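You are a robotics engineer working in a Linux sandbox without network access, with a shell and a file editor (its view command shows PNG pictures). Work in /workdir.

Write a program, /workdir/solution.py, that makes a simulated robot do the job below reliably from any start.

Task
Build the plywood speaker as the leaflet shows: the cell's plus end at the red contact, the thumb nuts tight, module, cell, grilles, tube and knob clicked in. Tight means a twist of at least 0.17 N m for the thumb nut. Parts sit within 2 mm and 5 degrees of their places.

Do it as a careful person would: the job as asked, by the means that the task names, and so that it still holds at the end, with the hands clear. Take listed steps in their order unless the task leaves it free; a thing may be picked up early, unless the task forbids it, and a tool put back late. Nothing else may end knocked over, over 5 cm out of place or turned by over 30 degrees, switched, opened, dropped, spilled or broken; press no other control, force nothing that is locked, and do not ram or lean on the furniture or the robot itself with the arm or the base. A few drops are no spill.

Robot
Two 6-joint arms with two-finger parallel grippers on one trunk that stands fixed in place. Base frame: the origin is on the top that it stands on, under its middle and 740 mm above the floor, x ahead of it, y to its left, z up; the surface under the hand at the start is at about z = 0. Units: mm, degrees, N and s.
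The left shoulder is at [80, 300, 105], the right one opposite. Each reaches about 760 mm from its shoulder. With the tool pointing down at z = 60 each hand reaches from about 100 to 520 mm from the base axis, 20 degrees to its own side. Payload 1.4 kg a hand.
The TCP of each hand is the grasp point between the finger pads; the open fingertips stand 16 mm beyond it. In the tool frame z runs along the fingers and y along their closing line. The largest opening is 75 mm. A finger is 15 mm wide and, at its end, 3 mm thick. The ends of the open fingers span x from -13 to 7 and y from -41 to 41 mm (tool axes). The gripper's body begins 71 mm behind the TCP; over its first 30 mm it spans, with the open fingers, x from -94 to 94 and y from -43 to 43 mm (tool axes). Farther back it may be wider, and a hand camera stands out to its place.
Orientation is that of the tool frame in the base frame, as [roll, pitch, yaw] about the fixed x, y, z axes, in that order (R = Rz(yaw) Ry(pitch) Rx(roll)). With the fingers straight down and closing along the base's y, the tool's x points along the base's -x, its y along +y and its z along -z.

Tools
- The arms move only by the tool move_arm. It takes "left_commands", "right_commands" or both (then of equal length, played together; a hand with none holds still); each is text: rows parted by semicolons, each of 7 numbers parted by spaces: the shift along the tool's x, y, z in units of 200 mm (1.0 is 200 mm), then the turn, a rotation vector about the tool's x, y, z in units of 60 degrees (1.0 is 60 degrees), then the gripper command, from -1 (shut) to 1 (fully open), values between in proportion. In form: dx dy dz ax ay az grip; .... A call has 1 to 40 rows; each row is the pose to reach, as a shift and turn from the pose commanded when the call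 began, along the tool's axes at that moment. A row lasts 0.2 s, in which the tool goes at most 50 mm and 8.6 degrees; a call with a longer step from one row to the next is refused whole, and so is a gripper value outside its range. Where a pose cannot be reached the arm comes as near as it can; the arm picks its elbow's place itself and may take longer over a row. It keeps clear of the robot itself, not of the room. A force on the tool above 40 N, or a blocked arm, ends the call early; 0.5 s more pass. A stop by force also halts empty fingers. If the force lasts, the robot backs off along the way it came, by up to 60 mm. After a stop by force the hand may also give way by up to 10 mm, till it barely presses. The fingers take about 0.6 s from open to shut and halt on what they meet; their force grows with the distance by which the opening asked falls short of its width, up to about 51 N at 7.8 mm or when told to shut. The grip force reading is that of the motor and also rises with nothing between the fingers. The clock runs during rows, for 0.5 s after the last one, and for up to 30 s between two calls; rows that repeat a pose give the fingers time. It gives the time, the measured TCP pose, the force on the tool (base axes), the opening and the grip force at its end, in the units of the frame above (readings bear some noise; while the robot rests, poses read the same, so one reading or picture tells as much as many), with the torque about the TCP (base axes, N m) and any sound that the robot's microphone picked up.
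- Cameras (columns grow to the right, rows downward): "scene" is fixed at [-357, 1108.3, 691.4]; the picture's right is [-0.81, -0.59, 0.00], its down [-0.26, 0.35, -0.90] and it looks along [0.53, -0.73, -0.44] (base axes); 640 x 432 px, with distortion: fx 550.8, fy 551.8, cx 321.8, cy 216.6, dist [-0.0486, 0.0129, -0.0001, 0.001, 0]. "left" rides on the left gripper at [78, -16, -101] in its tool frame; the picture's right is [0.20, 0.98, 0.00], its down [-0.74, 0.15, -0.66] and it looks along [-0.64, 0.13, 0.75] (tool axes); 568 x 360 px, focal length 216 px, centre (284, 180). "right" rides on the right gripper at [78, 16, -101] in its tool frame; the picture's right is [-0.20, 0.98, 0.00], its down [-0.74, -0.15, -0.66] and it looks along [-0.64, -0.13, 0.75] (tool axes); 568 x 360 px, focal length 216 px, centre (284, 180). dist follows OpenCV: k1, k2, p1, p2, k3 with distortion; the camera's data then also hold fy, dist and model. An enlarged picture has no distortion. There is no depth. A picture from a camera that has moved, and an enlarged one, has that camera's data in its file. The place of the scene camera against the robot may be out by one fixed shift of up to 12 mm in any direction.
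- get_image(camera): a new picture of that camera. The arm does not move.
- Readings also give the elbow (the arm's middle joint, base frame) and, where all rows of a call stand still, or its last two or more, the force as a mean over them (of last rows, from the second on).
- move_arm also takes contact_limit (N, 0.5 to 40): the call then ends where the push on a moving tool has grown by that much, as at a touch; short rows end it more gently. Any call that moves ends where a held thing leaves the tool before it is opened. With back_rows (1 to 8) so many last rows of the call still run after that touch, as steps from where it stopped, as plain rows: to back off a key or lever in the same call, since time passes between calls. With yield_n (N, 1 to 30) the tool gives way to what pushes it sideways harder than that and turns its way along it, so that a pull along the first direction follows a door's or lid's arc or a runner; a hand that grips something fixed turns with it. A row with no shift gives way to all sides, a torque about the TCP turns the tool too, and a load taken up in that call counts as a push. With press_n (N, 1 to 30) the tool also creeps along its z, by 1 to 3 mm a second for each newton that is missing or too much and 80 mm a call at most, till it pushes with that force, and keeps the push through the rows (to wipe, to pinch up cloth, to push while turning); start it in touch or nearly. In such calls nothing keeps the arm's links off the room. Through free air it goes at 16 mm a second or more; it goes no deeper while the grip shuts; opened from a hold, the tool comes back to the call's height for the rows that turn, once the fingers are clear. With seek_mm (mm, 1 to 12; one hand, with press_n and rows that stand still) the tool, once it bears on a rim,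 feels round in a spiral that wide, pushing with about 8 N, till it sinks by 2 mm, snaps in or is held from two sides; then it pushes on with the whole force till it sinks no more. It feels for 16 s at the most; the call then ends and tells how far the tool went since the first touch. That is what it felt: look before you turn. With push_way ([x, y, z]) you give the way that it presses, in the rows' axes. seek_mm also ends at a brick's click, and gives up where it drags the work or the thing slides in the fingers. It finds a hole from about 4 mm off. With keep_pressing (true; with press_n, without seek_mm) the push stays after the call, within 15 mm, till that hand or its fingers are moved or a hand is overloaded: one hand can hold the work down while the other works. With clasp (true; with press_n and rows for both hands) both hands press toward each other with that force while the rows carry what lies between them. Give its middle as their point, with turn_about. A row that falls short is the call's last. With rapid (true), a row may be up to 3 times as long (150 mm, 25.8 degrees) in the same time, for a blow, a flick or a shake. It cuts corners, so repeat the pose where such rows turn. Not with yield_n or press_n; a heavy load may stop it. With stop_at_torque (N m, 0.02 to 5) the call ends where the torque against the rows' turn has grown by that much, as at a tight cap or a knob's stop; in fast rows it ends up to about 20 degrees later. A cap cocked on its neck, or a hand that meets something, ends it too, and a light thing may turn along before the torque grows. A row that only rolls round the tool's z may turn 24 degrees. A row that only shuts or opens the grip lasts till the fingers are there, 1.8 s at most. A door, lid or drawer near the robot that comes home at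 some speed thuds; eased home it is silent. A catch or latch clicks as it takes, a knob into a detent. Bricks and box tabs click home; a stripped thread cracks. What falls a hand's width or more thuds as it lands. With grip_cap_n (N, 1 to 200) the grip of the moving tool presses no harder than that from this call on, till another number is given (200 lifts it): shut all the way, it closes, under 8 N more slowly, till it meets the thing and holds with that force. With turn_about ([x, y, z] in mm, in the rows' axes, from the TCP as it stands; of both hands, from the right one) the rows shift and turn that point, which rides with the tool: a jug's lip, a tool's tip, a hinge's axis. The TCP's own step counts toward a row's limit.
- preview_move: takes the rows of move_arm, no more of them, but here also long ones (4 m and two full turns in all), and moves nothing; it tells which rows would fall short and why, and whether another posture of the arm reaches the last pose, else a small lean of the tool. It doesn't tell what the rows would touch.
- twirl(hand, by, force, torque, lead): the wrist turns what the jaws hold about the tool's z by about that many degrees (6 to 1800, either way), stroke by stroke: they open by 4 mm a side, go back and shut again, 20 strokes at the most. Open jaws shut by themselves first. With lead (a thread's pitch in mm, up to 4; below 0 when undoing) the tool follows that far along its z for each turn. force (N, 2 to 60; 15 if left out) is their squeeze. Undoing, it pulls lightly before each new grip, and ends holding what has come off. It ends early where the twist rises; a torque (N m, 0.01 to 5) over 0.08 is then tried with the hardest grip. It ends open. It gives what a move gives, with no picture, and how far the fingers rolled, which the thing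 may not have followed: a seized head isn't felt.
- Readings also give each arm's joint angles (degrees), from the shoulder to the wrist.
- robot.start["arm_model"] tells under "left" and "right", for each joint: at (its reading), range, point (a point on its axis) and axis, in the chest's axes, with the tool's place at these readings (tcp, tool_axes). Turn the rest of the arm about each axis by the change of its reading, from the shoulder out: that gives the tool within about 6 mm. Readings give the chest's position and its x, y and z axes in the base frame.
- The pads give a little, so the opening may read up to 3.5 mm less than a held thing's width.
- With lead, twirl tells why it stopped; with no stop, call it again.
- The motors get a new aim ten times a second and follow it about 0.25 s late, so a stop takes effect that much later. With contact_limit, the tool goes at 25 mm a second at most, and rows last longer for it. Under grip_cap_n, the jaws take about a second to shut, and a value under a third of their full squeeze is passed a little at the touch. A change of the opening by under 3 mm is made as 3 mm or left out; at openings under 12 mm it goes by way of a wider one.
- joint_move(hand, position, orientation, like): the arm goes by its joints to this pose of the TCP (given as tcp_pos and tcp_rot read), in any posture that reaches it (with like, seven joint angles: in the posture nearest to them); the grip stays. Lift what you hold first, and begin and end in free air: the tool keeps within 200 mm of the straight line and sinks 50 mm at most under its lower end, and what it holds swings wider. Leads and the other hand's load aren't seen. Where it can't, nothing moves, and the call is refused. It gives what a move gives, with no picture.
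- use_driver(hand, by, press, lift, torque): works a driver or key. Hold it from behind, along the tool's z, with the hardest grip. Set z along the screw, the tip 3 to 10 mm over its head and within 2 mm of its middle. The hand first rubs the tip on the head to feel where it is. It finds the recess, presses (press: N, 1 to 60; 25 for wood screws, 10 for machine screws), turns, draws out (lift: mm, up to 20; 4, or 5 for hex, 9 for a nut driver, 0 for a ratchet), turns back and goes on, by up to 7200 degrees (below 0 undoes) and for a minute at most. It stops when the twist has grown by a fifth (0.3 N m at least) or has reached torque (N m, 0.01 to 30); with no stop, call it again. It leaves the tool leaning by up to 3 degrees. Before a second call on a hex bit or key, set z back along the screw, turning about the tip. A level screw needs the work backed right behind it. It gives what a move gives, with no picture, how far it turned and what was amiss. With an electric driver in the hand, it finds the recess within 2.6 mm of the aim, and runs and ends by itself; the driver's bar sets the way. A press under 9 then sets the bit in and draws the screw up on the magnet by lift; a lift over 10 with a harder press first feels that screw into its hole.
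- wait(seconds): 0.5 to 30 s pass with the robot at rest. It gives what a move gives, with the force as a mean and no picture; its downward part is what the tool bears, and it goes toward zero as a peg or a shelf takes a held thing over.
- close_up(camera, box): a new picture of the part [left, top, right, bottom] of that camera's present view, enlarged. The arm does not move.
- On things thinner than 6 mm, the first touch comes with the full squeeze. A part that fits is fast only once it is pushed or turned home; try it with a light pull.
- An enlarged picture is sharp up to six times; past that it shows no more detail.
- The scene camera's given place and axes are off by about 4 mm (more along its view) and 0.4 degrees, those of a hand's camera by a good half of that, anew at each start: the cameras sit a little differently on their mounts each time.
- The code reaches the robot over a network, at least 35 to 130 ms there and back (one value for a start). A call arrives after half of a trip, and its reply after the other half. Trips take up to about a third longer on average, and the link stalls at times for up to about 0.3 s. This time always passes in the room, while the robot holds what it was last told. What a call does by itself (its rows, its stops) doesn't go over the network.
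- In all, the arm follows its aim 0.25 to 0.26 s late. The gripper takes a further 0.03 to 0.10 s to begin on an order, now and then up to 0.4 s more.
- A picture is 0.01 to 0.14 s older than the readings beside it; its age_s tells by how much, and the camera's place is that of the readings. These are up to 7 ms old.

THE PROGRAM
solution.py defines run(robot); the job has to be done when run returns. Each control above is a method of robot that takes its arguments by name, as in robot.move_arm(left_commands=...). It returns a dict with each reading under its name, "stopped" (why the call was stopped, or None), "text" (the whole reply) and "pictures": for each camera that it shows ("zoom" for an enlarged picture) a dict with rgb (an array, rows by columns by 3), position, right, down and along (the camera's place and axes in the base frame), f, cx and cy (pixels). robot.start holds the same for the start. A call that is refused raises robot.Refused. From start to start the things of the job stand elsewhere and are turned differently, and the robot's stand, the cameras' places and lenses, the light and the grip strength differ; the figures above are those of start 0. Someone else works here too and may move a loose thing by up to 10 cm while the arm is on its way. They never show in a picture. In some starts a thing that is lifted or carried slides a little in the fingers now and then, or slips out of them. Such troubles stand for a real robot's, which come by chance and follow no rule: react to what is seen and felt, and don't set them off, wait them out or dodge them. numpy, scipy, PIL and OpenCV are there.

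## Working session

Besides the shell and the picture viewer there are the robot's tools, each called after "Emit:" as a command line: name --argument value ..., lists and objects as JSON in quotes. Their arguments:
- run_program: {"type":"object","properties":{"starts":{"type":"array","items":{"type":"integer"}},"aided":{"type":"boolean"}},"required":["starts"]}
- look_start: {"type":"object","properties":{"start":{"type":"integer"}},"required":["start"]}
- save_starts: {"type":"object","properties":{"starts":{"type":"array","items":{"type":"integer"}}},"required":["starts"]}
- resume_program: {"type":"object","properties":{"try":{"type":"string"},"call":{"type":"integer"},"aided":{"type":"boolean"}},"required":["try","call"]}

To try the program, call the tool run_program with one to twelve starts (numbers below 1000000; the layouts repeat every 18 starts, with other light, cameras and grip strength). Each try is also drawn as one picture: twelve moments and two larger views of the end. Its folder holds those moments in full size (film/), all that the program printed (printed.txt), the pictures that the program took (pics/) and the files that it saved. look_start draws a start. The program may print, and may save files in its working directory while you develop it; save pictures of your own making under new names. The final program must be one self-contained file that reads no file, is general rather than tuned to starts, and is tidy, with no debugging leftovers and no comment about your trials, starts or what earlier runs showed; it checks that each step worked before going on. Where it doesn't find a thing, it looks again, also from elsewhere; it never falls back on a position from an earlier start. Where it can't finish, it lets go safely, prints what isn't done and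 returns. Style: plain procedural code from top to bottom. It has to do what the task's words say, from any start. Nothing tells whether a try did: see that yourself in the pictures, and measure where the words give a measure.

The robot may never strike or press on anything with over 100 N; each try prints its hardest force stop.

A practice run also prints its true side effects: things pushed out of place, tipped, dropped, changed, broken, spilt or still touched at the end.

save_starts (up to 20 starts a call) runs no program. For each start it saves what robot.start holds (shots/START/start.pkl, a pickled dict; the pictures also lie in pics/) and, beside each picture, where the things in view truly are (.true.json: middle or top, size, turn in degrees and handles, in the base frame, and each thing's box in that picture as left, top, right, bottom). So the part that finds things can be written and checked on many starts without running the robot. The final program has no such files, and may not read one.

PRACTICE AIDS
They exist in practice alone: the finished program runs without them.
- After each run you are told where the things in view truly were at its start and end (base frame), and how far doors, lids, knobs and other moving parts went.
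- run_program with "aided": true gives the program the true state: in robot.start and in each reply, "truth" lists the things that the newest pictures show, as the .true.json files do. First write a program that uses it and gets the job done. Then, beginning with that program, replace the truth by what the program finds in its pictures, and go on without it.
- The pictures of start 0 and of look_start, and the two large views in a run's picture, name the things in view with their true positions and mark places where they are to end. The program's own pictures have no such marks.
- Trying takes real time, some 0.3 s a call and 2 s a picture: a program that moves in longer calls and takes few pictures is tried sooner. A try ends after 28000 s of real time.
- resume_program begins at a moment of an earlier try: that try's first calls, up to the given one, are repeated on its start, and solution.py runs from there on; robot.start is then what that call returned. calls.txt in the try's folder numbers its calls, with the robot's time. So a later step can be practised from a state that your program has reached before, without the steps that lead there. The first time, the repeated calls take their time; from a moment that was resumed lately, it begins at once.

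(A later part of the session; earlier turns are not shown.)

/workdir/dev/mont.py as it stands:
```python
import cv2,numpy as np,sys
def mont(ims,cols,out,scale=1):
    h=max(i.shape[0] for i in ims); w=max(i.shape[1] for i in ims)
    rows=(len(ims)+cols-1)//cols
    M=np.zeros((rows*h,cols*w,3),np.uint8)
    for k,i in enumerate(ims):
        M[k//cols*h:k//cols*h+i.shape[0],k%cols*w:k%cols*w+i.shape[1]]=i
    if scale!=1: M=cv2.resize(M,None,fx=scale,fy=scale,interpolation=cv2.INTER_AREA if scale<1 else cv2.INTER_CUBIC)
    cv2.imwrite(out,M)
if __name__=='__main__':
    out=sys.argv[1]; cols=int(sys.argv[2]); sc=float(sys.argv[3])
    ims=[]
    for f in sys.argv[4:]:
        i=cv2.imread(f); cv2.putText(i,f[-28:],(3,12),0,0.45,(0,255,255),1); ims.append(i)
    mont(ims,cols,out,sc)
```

View /workdir/v/a.png

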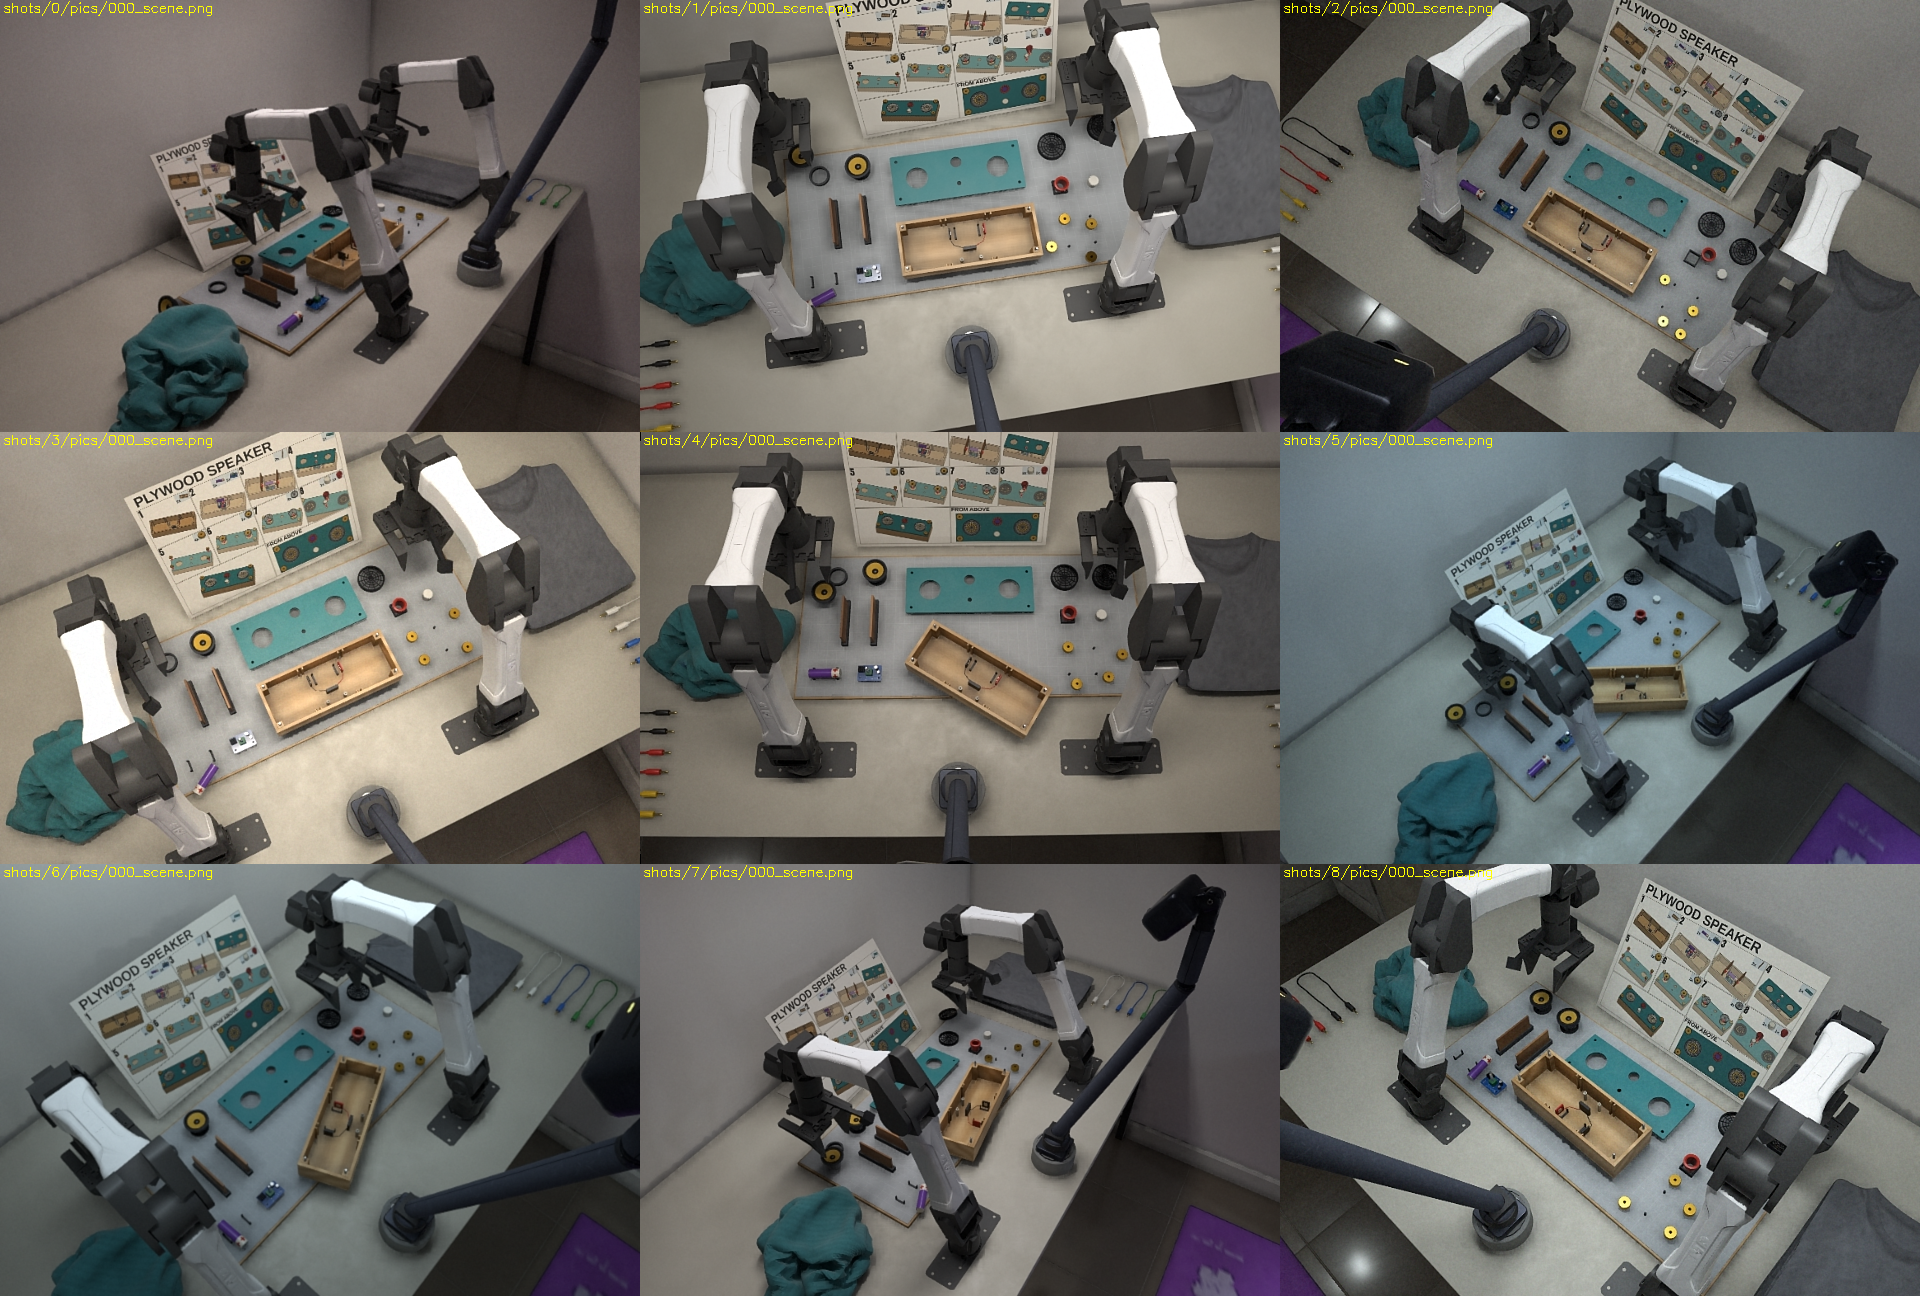

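View /workdir/v/b.png

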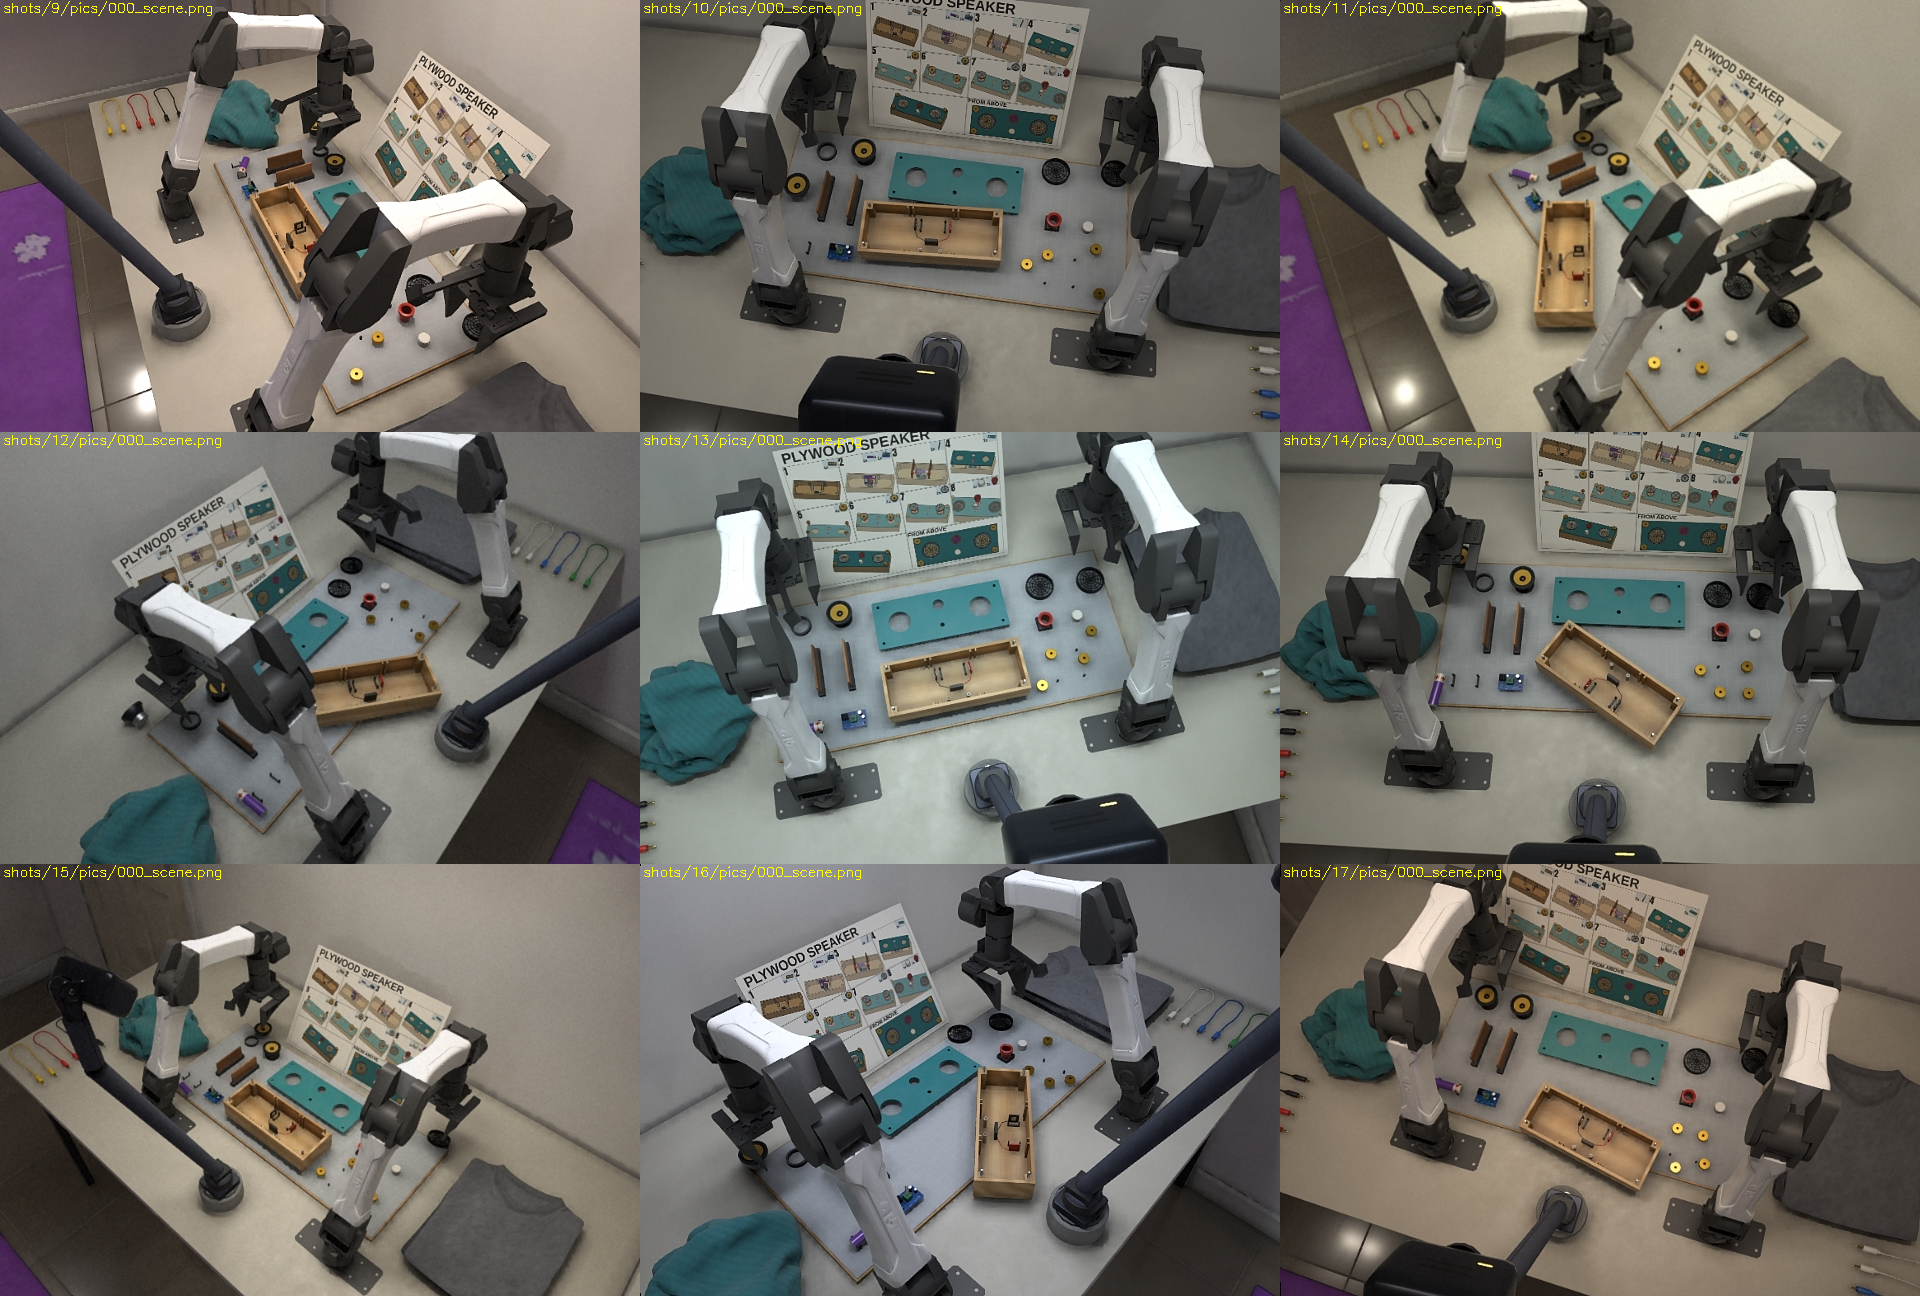

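```bash
cd /workdir; python3 - <<'E'
import json
short={'speaker cabinet':'cab','speaker front panel':'pan','partition':'par','loudspeaker driver':'drv','amplifier module':'amp','rechargeable cell':'cell','thumb nut':'nut','grille':'gr','bass tube':'tube','round knob':'knob'}
for s in range(7,18):
    d=json.load(open(f'shots/{s}/pics/000_scene.true.json'))
    o=[]
    for t in d['things']:
        if 'size' not in t: o.append(str(t)); continue
        n=short.get(t['name'],t['name'])
        if n in('par',) : 
            o.append(f"{n}({t['centre'][0]:.0f},{t['centre'][1]:.0f},y{t['yaw']:.0f})");continue
        o.append(f"{n}({t['centre'][0]:.0f},{t['centre'][1]:.0f},{t['centre'][2]:.0f}"+(f",y{t['yaw']:.0f}" if n in('cab','pan','amp','cell') or t['tilt'] else '')+(f",t{t['tilt']}" if t['tilt'] else '')+')')
    print(s,' '.join(o))
E
cat > solution.py <<'E'
import numpy as np
def run(robot):
    print([m for m in dir(robot) if not m.startswith('_')])
    r=robot.close_up(camera='scene',box=[190,0,430,130])
    print(r['text']); print({k:v for k,v in r['pictures']['zoom'].items() if k!='rgb'}, r['pictures']['zoom']['rgb'].shape)
    for b in ([220,10,330,80],[320,10,430,80],[220,60,330,130],[320,60,430,130],[230,160,350,240],[230,210,350,290],[130,150,250,230],[130,230,250,310],[380,150,500,230]):
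        r=robot.close_up(camera='scene',box=b)
    print(robot.start.get('truth'))
E
```

```text
7 cab(223,-5,49,y100) pan(410,-27,24,y-90) par(340,173,y-90) drv(448,173,28) par(340,233,y-90) drv(421,291,28) cell(192,262,20,y-64) nut(216,-218,19) nut(296,-213,19) nut(212,-344,19) nut(248,-298,19) gr(440,-232,16) gr(507,-333,14,y-144,t18) tube(350,-232,26) knob(350,-302,19) {'name': 'teal t-shirt', 'centre': [294.0, 487.0, 36.0], 'corners': [[195.0, 429.0, 36.0], [343.0, 339.0, 22.0], [418.0, 484.0, 2.0], [275.0, 663.0, 9.0]], 'top_z': 113.0, 'own_corners': [[239.0, 442.0, 1.0], [276.0, 558.0, 1.0], [217.0, 487.0, 4.0], [318.0, 407.0, 1.0]], 'lies_open': 0.14, 'neck': [253.0, 407.0, 22.0], 'box': [116, 321, 234, 439]}
8 cab(241,41,49,y89) pan(360,23,24,y-90) par(290,223,y-90) drv(398,223,28) par(290,283,y-90) drv(398,308,28) amp(180,228,39,y-90) cell(188,280,20,y9) nut(164,-138,19) nut(257,-179,19) nut(175,-232,19) nut(230,-232,19) gr(427,-193,16) gr(453,-285,15,y-89,t21) tube(300,-182,26) folded grey t-shirt(314,-541,29)
9 cab(260,73,49,y-90) pan(410,73,24,y-90) par(340,273,y-90) drv(448,273,28) par(340,333,y-90) drv(465,430,28) amp(230,278,39,y-90) cell(243,372,21,y-121,t2) nut(237,-247,19) nut(305,-199,19) gr(440,-132,16) gr(486,-254,16) tube(375,-178,26) knob(378,-236,19) folded grey t-shirt(364,-491,29) folded grey t-shirt(381,-486,9)
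10 cab(233,53,49,y-86) pan(360,23,24,y-90) par(290,223,y-90) drv(398,223,28) par(290,283,y-90) drv(301,342,28) amp(180,228,39,y-90) nut(205,-138,19) nut(230,-177,19) nut(166,-282,19) nut(255,-271,19) gr(418,-180,16) gr(431,-305,16) tube(300,-182,26) knob(300,-252,19) folded grey t-shirt(314,-541,29)
11 cab(201,-20,49,y-121) pan(410,-27,24,y-90) par(340,173,y-90) drv(448,173,28) par(340,233,y-90) drv(421,290,28) amp(230,178,39,y-90) cell(248,265,21,y-52,t2) nut(225,-282,19) nut(289,-333,19) gr(460,-234,16) gr(491,-327,16) tube(350,-232,26) knob(372,-314,19) {'name': 'teal t-shirt', 'centre': [294.0, 487.0, 36.0], 'corners': [[195.0, 429.0, 36.0], [343.0, 339.0, 22.0], [418.0, 484.0, 2.0], [275.0, 663.0, 9.0]], 'top_z': 113.0, 'own_corners': [[239.0, 442.0, 1.0], [276.0, 558.0, 1.0], [217.0, 487.0, 4.0], [318.0, 407.0, 1.0]], 'lies_open': 0.14, 'neck': [253.0, 407.0, 22.0], 'box': [189, 77, 273, 152]} project board(340,-27,12)
12 cab(198,36,44,y-129,t3) pan(410,23,24,y-90) par(340,223,y-90) drv(448,223,28) par(340,283,y-90) drv(540,371,20,y71,t68) cell(231,357,20,y0) nut(198,-167,19) nut(316,-141,19) nut(191,-217,19) nut(280,-232,19) gr(440,-182,16) gr(467,-270,16) tube(350,-182,26) knob(350,-252,19) folded grey t-shirt(364,-541,29)
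13 cab(210,23,49,y-90) pan(360,23,24,y-90) par(290,223,y-90) drv(398,223,28) par(290,283,y-90) drv(427,399,17) amp(180,228,39,y-90) cell(180,318,22,y-90) nut(170,-143,19) nut(230,-177,19) nut(207,-239,19) nut(261,-271,19) gr(383,-195,16) gr(375,-304,16) tube(300,-182,26) knob(300,-252,19)
14 cab(226,-13,49,y56) pan(410,-27,24,y-90) par(340,173,y-90) drv(448,173,28) par(340,233,y-90) drv(493,308,28) amp(230,178,39,y-90) cell(209,320,20,y-7) nut(225,-227,19) nut(269,-190,19) nut(225,-282,19) nut(280,-282,19) gr(440,-232,16) gr(440,-322,16) tube(350,-232,26) knob(350,-302,19)
15 cab(210,23,49,y-90) pan(360,23,24,y-90) par(290,223,y-90) drv(398,223,28) par(290,283,y-90) drv(440,299,28) amp(180,228,39,y-90) cell(148,311,20,y82) nut(186,-143,19) nut(256,-183,19) nut(213,-277,19) gr(411,-190,16) gr(459,-299,13,y-130,t17) knob(309,-274,19) folded grey t-shirt(314,-541,29) folded grey t-shirt(331,-536,9)
16 cab(203,-45,44,y131,t3) pan(410,-27,24,y-90) par(340,173,y-90) drv(448,173,28) par(340,233,y-90) drv(494,316,28) amp(230,178,39,y-90) cell(230,268,22,y-90) nut(225,-227,19) nut(280,-227,19) nut(198,-264,19) nut(311,-337,19) gr(480,-218,16) gr(440,-322,16) tube(350,-232,26) knob(345,-285,19)
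17 cab(157,-11,49,y-101) pan(360,23,24,y-90) par(290,223,y-90) drv(398,223,28) par(290,283,y-90) drv(398,308,28) amp(180,228,39,y-90) cell(180,318,22,y-90) nut(150,-193,19) nut(230,-177,19) nut(174,-248,19) nut(230,-232,19) gr(390,-182,16) gr(428,-304,16) tube(300,-182,26) knob(300,-252,19)
```

Emit:
run_program --starts '[10]' --aided true

```text
start 10: the program ran to its end; ended at 1 s after 10 calls; force stops 0; side effects: none; picture: runs/003_start10/film.png
truly, at the start (base frame, mm): speaker cabinet middle [233.0, 53.0, 49.0], turned -86.0 degrees; speaker front panel middle [360.0, 23.0, 24.0], turned -90.0 degrees; partition middle [290.0, 223.0, 34.0], turned -90.0 degrees; loudspeaker driver middle [398.0, 223.0, 28.0], turned -90.0 degrees; partition middle [290.0, 283.0, 34.0], turned -90.0 degrees; loudspeaker driver middle [301.0, 342.0, 28.0], turned 108.0 degrees; amplifier module middle [180.0, 228.0, 39.0], turned -90.0 degrees; thumb nut middle [205.0, -138.0, 19.0], turned 166.0 degrees; thumb nut middle [230.0, -177.0, 19.0], turned -90.0 degrees; thumb nut middle [166.0, -282.0, 19.0], turned -139.0 degrees; thumb nut middle [255.0, -271.0, 19.0], turned -21.0 degrees; grille middle [418.0, -180.0, 16.0], turned -145.0 degrees; grille middle [431.0, -305.0, 16.0], turned -140.0 degrees; bass tube middle [300.0, -182.0, 26.0], turned -90.0 degrees; round knob middle [300.0, -252.0, 19.0], turned -90.0 degrees; folded grey t-shirt middle [314.0, -541.0, 29.0], turned -89.0 degrees
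truly, at the end (base frame, mm): speaker cabinet middle [233.0, 53.0, 49.0], turned -86.0 degrees; speaker front panel middle [360.0, 23.0, 24.0], turned -90.0 degrees; partition middle [290.0, 223.0, 34.0], turned -90.0 degrees; loudspeaker driver middle [398.0, 223.0, 28.0], turned -90.0 degrees; partition middle [290.0, 283.0, 34.0], turned -90.0 degrees; loudspeaker driver middle [301.0, 342.0, 28.0], turned 108.0 degrees; amplifier module middle [180.0, 228.0, 39.0], turned -90.0 degrees; thumb nut middle [205.0, -138.0, 19.0], turned 166.0 degrees; thumb nut middle [230.0, -177.0, 19.0], turned -90.0 degrees; thumb nut middle [166.0, -282.0, 19.0], turned -139.0 degrees; thumb nut middle [255.0, -271.0, 19.0], turned -21.0 degrees; grille middle [418.0, -180.0, 16.0], turned -145.0 degrees; grille middle [431.0, -305.0, 16.0], turned -140.0 degrees; bass tube middle [300.0, -182.0, 26.0], turned -90.0 degrees; round knob middle [300.0, -252.0, 19.0], turned -90.0 degrees; folded grey t-shirt middle [314.0, -541.0, 29.0], turned -89.0 degrees
 cy of its own
{'position': array([-128.2,  -44.7, 1037.3]), 'right': array([ 0.1407, -0.99  ,  0.    ]), 'down': array([-0.9175, -0.1304, -0.3758]), 'along': array([ 0.3721,  0.0529, -0.9267]), 'f': 1454.5, 'cx': 352.0, 'cy': 592.8, 'age_s': 0.035} (435, 640, 3)
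[{'name': 'speaker cabinet', 'centre': [233.0, 53.0, 49.0], 'size': [270.0, 104.0, 75.0], 'yaw': -86.0, 'tilt': 0, 'foot_top_z': [11.0, 86.0]}, {'name': 'speaker front panel', 'centre': [360.0, 23.0, 24.0], 'size': [270.0, 104.0, 5.0], 'yaw': -90.0, 'tilt': 0, 'foot_top_z': [21.0, 26.0]}, {'name': 'partition', 'centre': [290.0, 223.0, 34.0], 'size': [4.0, 91.0, 46.0], 'yaw': -90.0, 'tilt': 0, 'foot_top_z': [11.0, 57.0]}, {'name': 'loudspeaker driver', 'centre': [398.0, 223.0, 28.0], 'size': [52.0, 52.0, 34.0], 'yaw': -90.0, 'tilt': 0, 'foot_top_z': [11.0, 45.0]}, {'name': 'partition', 'centre': [290.0, 283.0, 34.0], 'size': [4.0, 91.0, 46.0], 'yaw': -90.0, 'tilt': 0, 'foot_top_z': [11.0, 57.0]}, {'name': 'loudspeaker driver', 'centre': [301.0, 342.0, 28.0], 'size': [52.0, 52.0, 34.0], 'yaw': 108.0, 'tilt': 0, 'foot_top_z': [11.0, 45.0]}, {'name': 'amplifier module', 'centre': [180.0, 228.0, 39.0], 'size': [48.0, 32.0, 40.0], 'yaw': -90.0, 'tilt': 0, 'foot_top_z': [19.0, 59.0]}, {'name': 'thumb nut', 'centre': [205.0, -138.0, 19.0], 'size': [22.0, 22.0, 15.0], 'yaw': 166.0, 'tilt': 0, 'foot_top_z': [11.0, 26.0]}, {'name': 'thumb nut', 'centre': [230.0, -177.0, 19.0], 'size': [22.0, 22.0, 15.0], 'yaw': -90.0, 'tilt': 0, 'foot_top_z': [11.0, 26.0]}, {'name': 'thumb nut', 'centre': [166.0, -282.0, 19.0], 'size': [22.0, 22.0, 15.0], 'yaw': -139.0, 'tilt': 0, 'foot_top_z': [11.0, 26.0]}, {'name': 'thumb nut', 'centre': [255.0, -271.0, 19.0], 'size': [22.0, 22.0, 15.0], 'yaw': -21.0, 'tilt': 0, 'foot_top_z': [11.0, 26.0]}, {'name': 'grille', 'centre': [418.0, -180.0, 16.0], 'size': [59.0, 59.0, 10.0], 'yaw': -145.0, 'tilt': 0, 'foot_top_z': [11.0, 21.0]}, {'name': 'grille', 'centre': [431.0, -305.0, 16.0], 'size': [59.0, 59.0, 10.0], 'yaw': -140.0, 'tilt': 0, 'foot_top_z': [11.0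, 21.0]}, {'name': 'bass tube', 'centre': [300.0, -182.0, 26.0], 'size': [30.0, 30.0, 30.0], 'yaw': -90.0, 'tilt': 0, 'foot_top_z': [11.0, 41.0]}, {'name': 'round knob', 'centre': [300.0, -252.0, 19.0], 'size': [22.0, 22.0, 16.0], 'yaw': -90.0, 'tilt': 0, 'foot_top_z': [11.0, 28.0]}, {'name': 'folded grey t-shirt', 'centre': [314.0, -541.0, 29.0], 'size': [286.0, 372.0, 20.0], 'yaw': -89.0, 'tilt': 0, 'foot_top_z': [20.0, 39.0]}]
```

```bash
cd /workdir; ls -R runs/003_start10; cat runs/003_start10/calls.txt; head -c 1500 runs/003_start10/printed.txt; cd runs/003_start10/pics; python3 ../../../dev/mont.py ../../../v/a.png 3 1 00[1-9]*.png
```

```text
runs/003_start10:
calls.txt
film
film.png
pics
printed.txt
solution.py

runs/003_start10/film:
00_0s.png
01_0s.png
02_0s.png
03_0s.png
04_0s.png
05_0s.png
06_1s.png
07_1s.png
08_1s.png
09_1s.png
10_1s.png
11_1s.png

runs/003_start10/pics:
000_left.json
000_left.png
000_right.json
000_right.png
000_scene.json
000_scene.png
001_zoom.json
001_zoom.png
002_zoom.json
002_zoom.png
003_zoom.json
003_zoom.png
004_zoom.json
004_zoom.png
005_zoom.json
005_zoom.png
006_zoom.json
006_zoom.png
007_zoom.json
007_zoom.png
008_zoom.json
008_zoom.png
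009_zoom.json
009_zoom.png
010_zoom.json
010_zoom.png
1 0.1 s close_up
2 0.1 s close_up
3 0.2 s close_up
4 0.3 s close_up
5 0.3 s close_up
6 0.4 s close_up
7 0.5 s close_up
8 0.5 s close_up
9 0.6 s close_up
10 0.7 s close_up
['Refused', 'start']
2.64 times; it has an f, cx and cy of its own
{'position': array([-128.2,  -44.7, 1037.3]), 'right': array([ 0.1407, -0.99  ,  0.    ]), 'down': array([-0.9175, -0.1304, -0.3758]), 'along': array([ 0.3721,  0.0529, -0.9267]), 'f': 1454.5, 'cx': 352.0, 'cy': 592.8, 'age_s': 0.035} (435, 640, 3)
[{'name': 'speaker cabinet', 'centre': [233.0, 53.0, 49.0], 'size': [270.0, 104.0, 75.0], 'yaw': -86.0, 'tilt': 0, 'foot_top_z': [11.0, 86.0]}, {'name': 'speaker front panel', 'centre': [360.0, 23.0, 24.0], 'size': [270.0, 104.0, 5.0], 'yaw': -90.0, 'tilt': 0, 'foot_top_z': [21.0, 26.0]}, {'name': 'partition', 'centre': [290.0, 223.0, 34.0], 'size': [4.0, 91.0, 46.0], 'yaw': -90.0, 'tilt': 0, 'foot_top_z': [11.0, 57.0]}, {'name': 'loudspeaker driver', 'centre': [398.0, 223.0, 28.0], 'size': [52.0, 52.0, 34.0], 'yaw': -90.0, 'tilt': 0, 'foot_top_z': [11.0, 45.0]}, {'name': 'partition', 'centre': [290.0, 283.0, 34.0], 'size': [4.0, 91.0, 46.0], 'yaw': -90.0, 'tilt': 0, 'foot_top_z': [11.0, 57.0]}, {'name': 'loudspeaker driver', 'centre': [301.0, 342.0, 28.0], 'size': [52.0, 52.0, 34.0], 'yaw': 108.0, 'tilt': 0, 'foot_top_z': [11.0, 45.0]}, {'name': 'amplifier module', 'centre': [180.0, 228.0, 39.0], 'size': [48.0, 32.0, 40.0], 'yaw': -90.0, 'tilt': 0, 'foot_top_z': [19.0, 59.0]}, {'name': 'thumb nut', 'centre': [205.0, -138.0, 19.0], 'size': [22.0, 22.0, 15.0], 'yaw': 166.0, 'tilt': 0, 'foot_top_z': [11.0, 26.0]}, {'name': 'thumb nut', 'centre': [230.0, -177.0, 19.0],
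```

View /workdir/v/a.png

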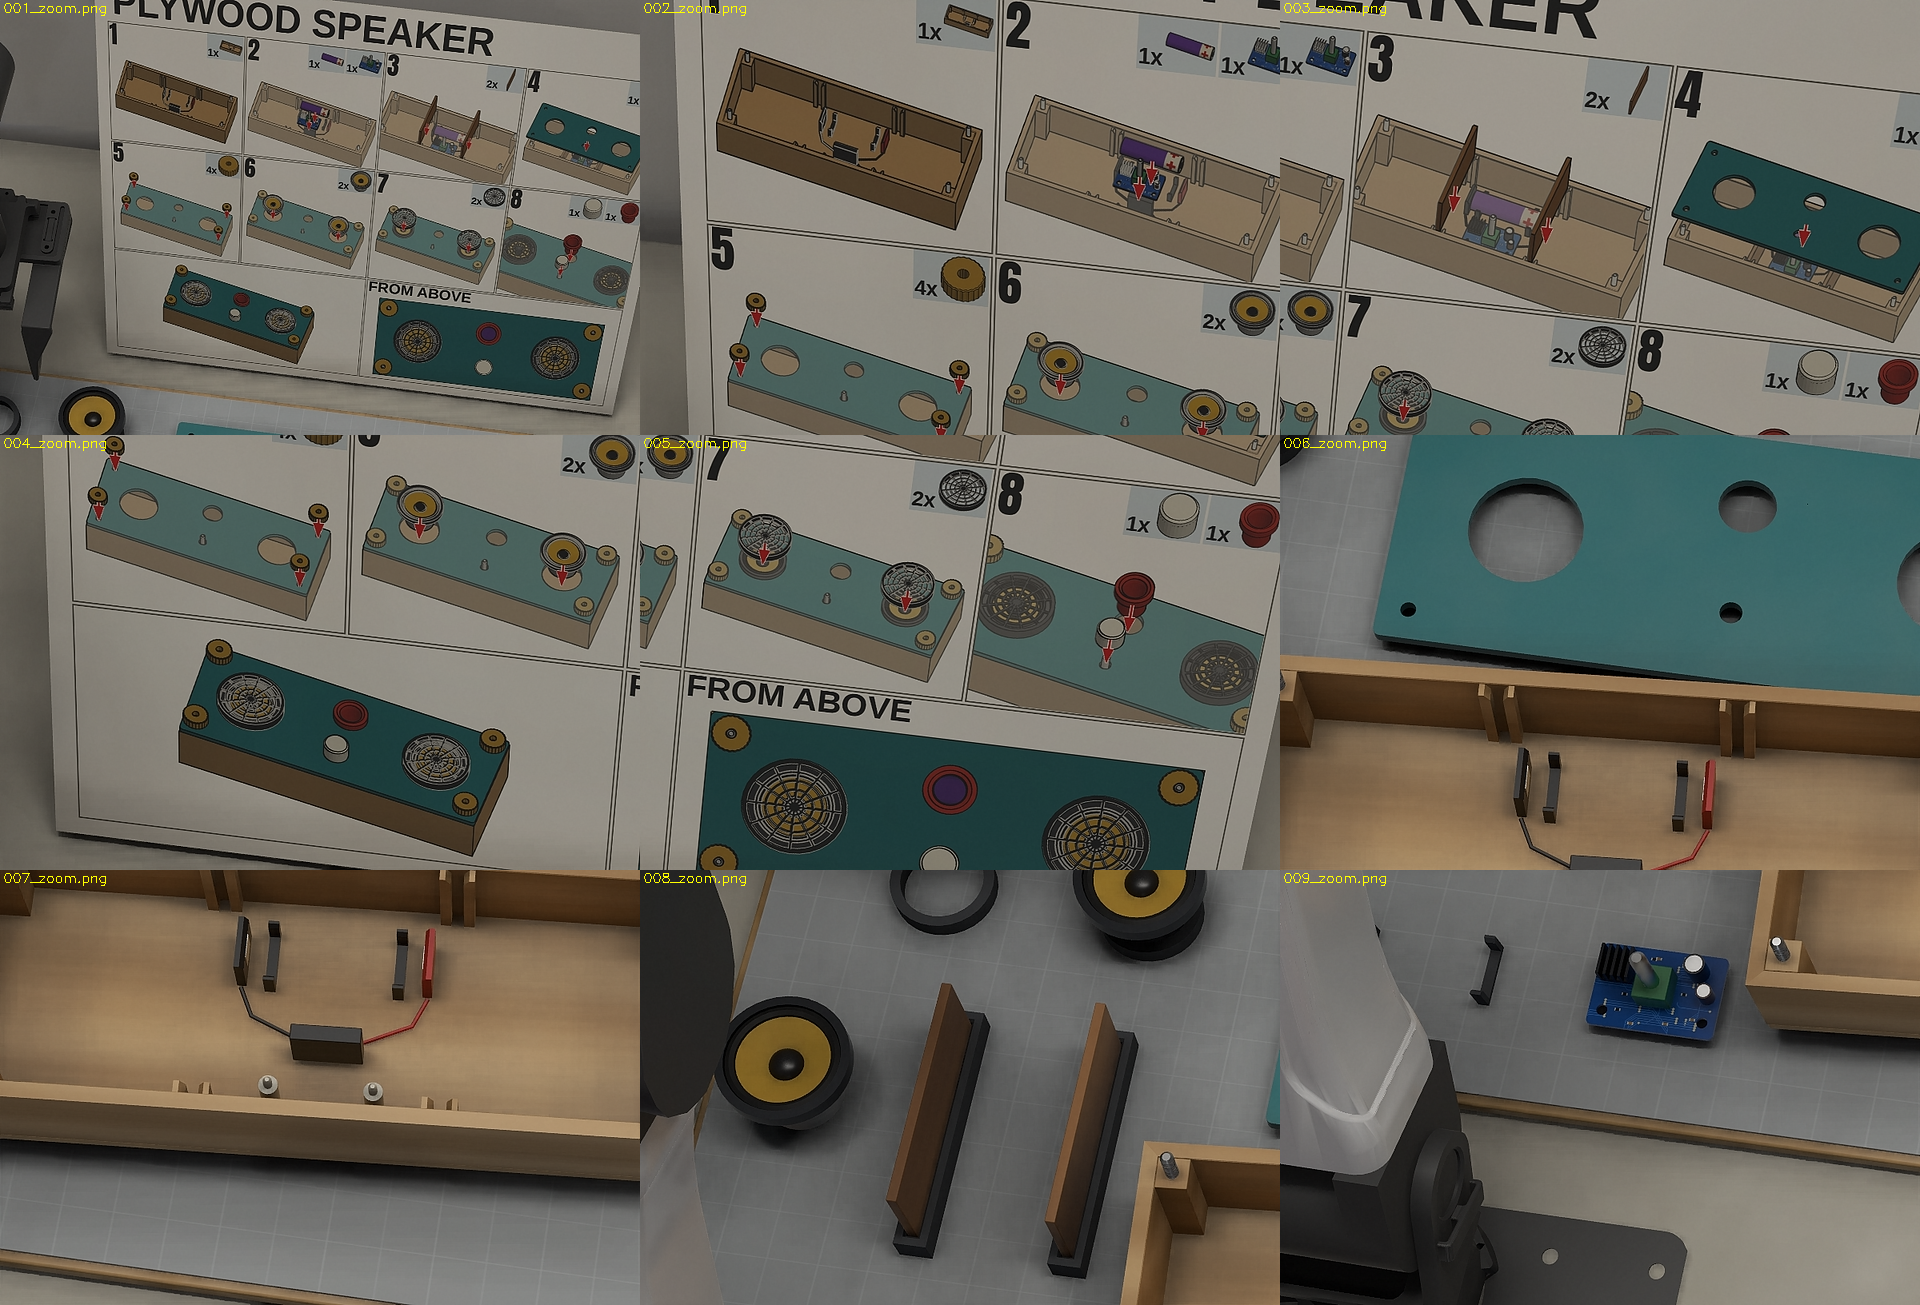

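```bash
cd /workdir
python3 - <<'E'
import json
for s in range(18):
    o=[]
    for c in('left','right'):
        d=json.load(open(f'shots/{s}/pics/000_{c}.json')); o.append((d['f'],d['cx'],d['cy'],d.get('dist')))
    print(s,o)
E
cat > solution.py <<'E'
import numpy as np, time, os
def run(robot):
    print(os.getcwd(), os.listdir('.'), os.cpu_count())
    def show(tag,r,h='left'):
        print(tag,r['t'],r[h+'_tcp_pos'],r[h+'_tcp_rot'],r[h+'_joint angles'],r[h+'_ft_force'],r[h+'_moment'],r['stopped'],list(r.get('pictures',{})))
    t=time.time()
    r=robot.move_arm(left_commands='0 0 0 0 0 0 1'); print(time.time()-t); print(r['text']); show('still',r)
    t=time.time()
    r=robot.preview_move(left_commands='0 0 -1 0 0 0 1'); print(time.time()-t); print(r)
    t=time.time()
    r=robot.joint_move(hand='left',position=[260,130,150],orientation=[180,0,150]); print(time.time()-t); print(r['text']); show('jm',r)
    t=time.time()
    r=robot.get_image(camera='left'); print(time.time()-t); print(r['text'])
    t=time.time()
    r=robot.wait(seconds=1); print(time.time()-t); show('wait',r)
    for ax in range(3):
      for sg in (1,-1):
        for k in range(5):
            v=[0,0,0]; v[ax]=sg*2/200
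            t=time.time()
            r=robot.move_arm(left_commands='%f %f %f 0 0 0 1'%tuple(v)); show('ax%d %d %.2f'%(ax,sg,time.time()-t),r)
E
```

```text
0 [(216.0, 284.0, 180.0, None), (216.0, 284.0, 180.0, None)]
1 [(216.0, 284.0, 180.0, None), (216.0, 284.0, 180.0, None)]
2 [(216.0, 284.0, 180.0, None), (216.0, 284.0, 180.0, None)]
3 [(216.0, 284.0, 180.0, None), (216.0, 284.0, 180.0, None)]
4 [(216.0, 284.0, 180.0, None), (216.0, 284.0, 180.0, None)]
5 [(216.0, 284.0, 180.0, None), (216.0, 284.0, 180.0, None)]
6 [(216.0, 284.0, 180.0, None), (216.0, 284.0, 180.0, None)]
7 [(216.0, 284.0, 180.0, None), (216.0, 284.0, 180.0, None)]
8 [(216.0, 284.0, 180.0, None), (216.0, 284.0, 180.0, None)]
9 [(216.0, 284.0, 180.0, None), (216.0, 284.0, 180.0, None)]
10 [(216.0, 284.0, 180.0, None), (216.0, 284.0, 180.0, None)]
11 [(216.0, 284.0, 180.0, None), (216.0, 284.0, 180.0, None)]
12 [(216.0, 284.0, 180.0, None), (216.0, 284.0, 180.0, None)]
13 [(216.0, 284.0, 180.0, None), (216.0, 284.0, 180.0, None)]
14 [(216.0, 284.0, 180.0, None), (216.0, 284.0, 180.0, None)]
15 [(216.0, 284.0, 180.0, None), (216.0, 284.0, 180.0, None)]
16 [(216.0, 284.0, 180.0, None), (216.0, 284.0, 180.0, None)]
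17 [(216.0, 284.0, 180.0, None), (216.0, 284.0, 180.0, None)]
```

Emit:
run_program --starts '[10]'

```text
start 10: the program ran to its end; ended at 27 s after 35 calls; force stops 0; side effects: none; picture: runs/004_start10/film.png
truly, at the start (base frame, mm): speaker cabinet middle [233.0, 53.0, 49.0], turned -86.0 degrees; speaker front panel middle [360.0, 23.0, 24.0], turned -90.0 degrees; partition middle [290.0, 223.0, 34.0], turned -90.0 degrees; loudspeaker driver middle [398.0, 223.0, 28.0], turned -90.0 degrees; partition middle [290.0, 283.0, 34.0], turned -90.0 degrees; loudspeaker driver middle [301.0, 342.0, 28.0], turned 108.0 degrees; amplifier module middle [180.0, 228.0, 39.0], turned -90.0 degrees; thumb nut middle [205.0, -138.0, 19.0], turned 166.0 degrees; thumb nut middle [230.0, -177.0, 19.0], turned -90.0 degrees; thumb nut middle [166.0, -282.0, 19.0], turned -139.0 degrees; thumb nut middle [255.0, -271.0, 19.0], turned -21.0 degrees; grille middle [418.0, -180.0, 16.0], turned -145.0 degrees; grille middle [431.0, -305.0, 16.0], turned -140.0 degrees; bass tube middle [300.0, -182.0, 26.0], turned -90.0 degrees; round knob middle [300.0, -252.0, 19.0], turned -90.0 degrees; folded grey t-shirt middle [314.0, -541.0, 29.0], turned -89.0 degrees
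truly, at the end (base frame, mm): speaker cabinet middle [233.0, 53.0, 49.0], turned -86.0 degrees; speaker front panel middle [360.0, 23.0, 24.0], turned -90.0 degrees; partition middle [290.0, 223.0, 34.0], turned -90.0 degrees; loudspeaker driver middle [398.0, 223.0, 28.0], turned -90.0 degrees; partition middle [290.0, 283.0, 34.0], turned -90.0 degrees; loudspeaker driver middle [301.0, 342.0, 28.0], turned 108.0 degrees; amplifier module middle [180.0, 228.0, 39.0], turned -90.0 degrees; thumb nut middle [205.0, -138.0, 19.0], turned 166.0 degrees; thumb nut middle [230.0, -177.0, 19.0], turned -90.0 degrees; thumb nut middle [166.0, -282.0, 19.0], turned -139.0 degrees; thumb nut middle [255.0, -271.0, 19.0], turned -21.0 degrees; grille middle [418.0, -180.0, 16.0], turned -145.0 degrees; grille middle [431.0, -305.0, 16.0], turned -140.0 degrees; bass tube middle [300.0, -182.0, 26.0], turned -90.0 degrees; round knob middle [300.0, -252.0, 19.0], turned -90.0 degrees; project board middle [290.0, 23.0, 12.0], turned -90.0 degrees
 0.03, 0.01] None []
ax1 1 0.47 14.4 [261.5, 135.3, 149.7] [-179.6, 0.0, 150.3] [37.6, 7.0, 0.0, 91.5, 81.4, 89.6, 8.0] [-1.2, -0.7, 0.0] [-0.01, 0.01, 0.03] None []
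ax1 1 0.48 15.2 [263.1, 137.6, 149.7] [-179.6, 0.0, 150.4] [37.2, 7.0, 0.0, 91.5, 81.4, 89.6, 7.5] [-1.5, 0.4, -0.2] [-0.02, -0.06, 0.03] None []
ax1 -1 0.49 15.9 [262.8, 137.1, 149.8] [-179.6, 0.0, 150.2] [37.3, 7.0, 0.0, 91.5, 81.4, 89.6, 7.5] [-0.9, 0.5, -1.1] [0.0, 0.0, 0.04] None []
ax1 -1 0.64 16.7 [262.1, 136.1, 149.8] [-179.6, 0.0, 150.1] [37.5, 7.0, 0.0, 91.5, 81.4, 89.6, 7.5] [-0.5, 1.5, -0.8] [0.01, -0.02, 0.02] None []
ax1 -1 0.48 17.4 [261.1, 135.1, 150.0] [-179.6, 0.0, 149.9] [37.8, 7.0, 0.0, 91.5, 81.5, 89.6, 7.7] [-2.3, 2.3, -1.7] [-0.09, -0.02, -0.04] None []
ax1 -1 0.46 18.2 [259.9, 133.6, 149.9] [-179.6, 0.0, 149.9] [38.2, 7.0, 0.0, 91.5, 81.4, 89.6, 8.0] [-0.5, 1.4, -1.6] [-0.02, 0.02, -0.06] None []
ax1 -1 0.46 19.0 [259.2, 132.3, 150.2] [-179.6, 0.0, 149.9] [38.4, 7.0, 0.0, 91.5, 81.4, 89.6, 8.3] [-1.7, 1.9, -0.5] [-0.01, -0.02, -0.03] None []
ax2 1 0.44 19.7 [259.3, 132.2, 150.1] [-179.6, 0.0, 149.9] [38.4, 7.0, 0.0, 91.5, 81.4, 89.6, 8.3] [-0.6, 1.7, -0.2] [-0.01, 0.01, 0.0] None []
ax2 1 0.45 20.5 [259.4, 132.0, 150.1] [-179.5, 0.1, 149.9] [38.4, 7.0, 0.0, 91.5, 81.4, 89.6, 8.4] [-0.3, -0.5, 0.8] [-0.01, 0.03, -0.01] None []
ax2 1 0.46 21.3 [260.1, 131.2, 148.6] [-179.5, 0.3, 149.9] [38.4, 7.0, 0.0, 91.7, 80.9, 89.6, 8.4] [1.0, 0.0, 1.4] [0.0, 0.03, -0.03] None []
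ax2 1 0.70 22.0 [260.6, 130.9, 147.2] [-179.5, 0.5, 149.9] [38.4, 7.0, 0.0, 92.0, 80.5, 89.6, 8.4] [0.1, -0.3, 1.7] [0.01, 0.05, -0.03] None []
ax2 1 0.50 22.8 [261.0, 130.8, 145.3] [-179.5, 0.5, 149.9] [38.5, 7.0, 0.0, 92.5, 80.0, 89.6, 8.4] [0.8, -0.2, 1.5] [0.01, 0.03, -0.01] None []
ax2 -1 0.52 23.6 [261.0, 130.7, 144.9] [-179.5, 0.5, 149.9] [38.5, 7.0, 0.0, 92.6, 79.9, 89.6, 8.4] [0.2, -0.1, 0.3] [-0.04, -0.01, -0.05] None []
ax2 -1 0.43 24.3 [260.3, 130.3, 144.9] [-179.5, 0.4, 149.9] [38.6, 7.0, 0.0, 92.5, 79.9, 89.6, 8.5] [-1.3, 2.1, -2.0] [0.01, -0.01, -0.03] None []
ax2 -1 0.44 25.1 [259.1, 131.1, 145.0] [-179.5, 0.1, 149.9] [38.6, 7.0, 0.0, 92.5, 80.3, 89.6, 8.5] [-2.4, 2.3, -1.9] [-0.01, 0.03, -0.03] None []
ax2 -1 0.46 25.8 [258.8, 131.1, 146.8] [-179.6, 0.1, 149.9] [38.6, 7.0, 0.0, 92.2, 80.7, 89.6, 8.5] [-1.7, 2.0, -2.0] [-0.04, 0.01, -0.02] None []
ax2 -1 0.42 26.6 [258.9, 131.2, 148.8] [-179.6, 0.1, 149.9] [38.6, 7.1, 0.0, 91.6, 81.2, 89.6, 8.5] [-1.4, 2.8, -1.4] [-0.05, -0.01, -0.05] None []
```

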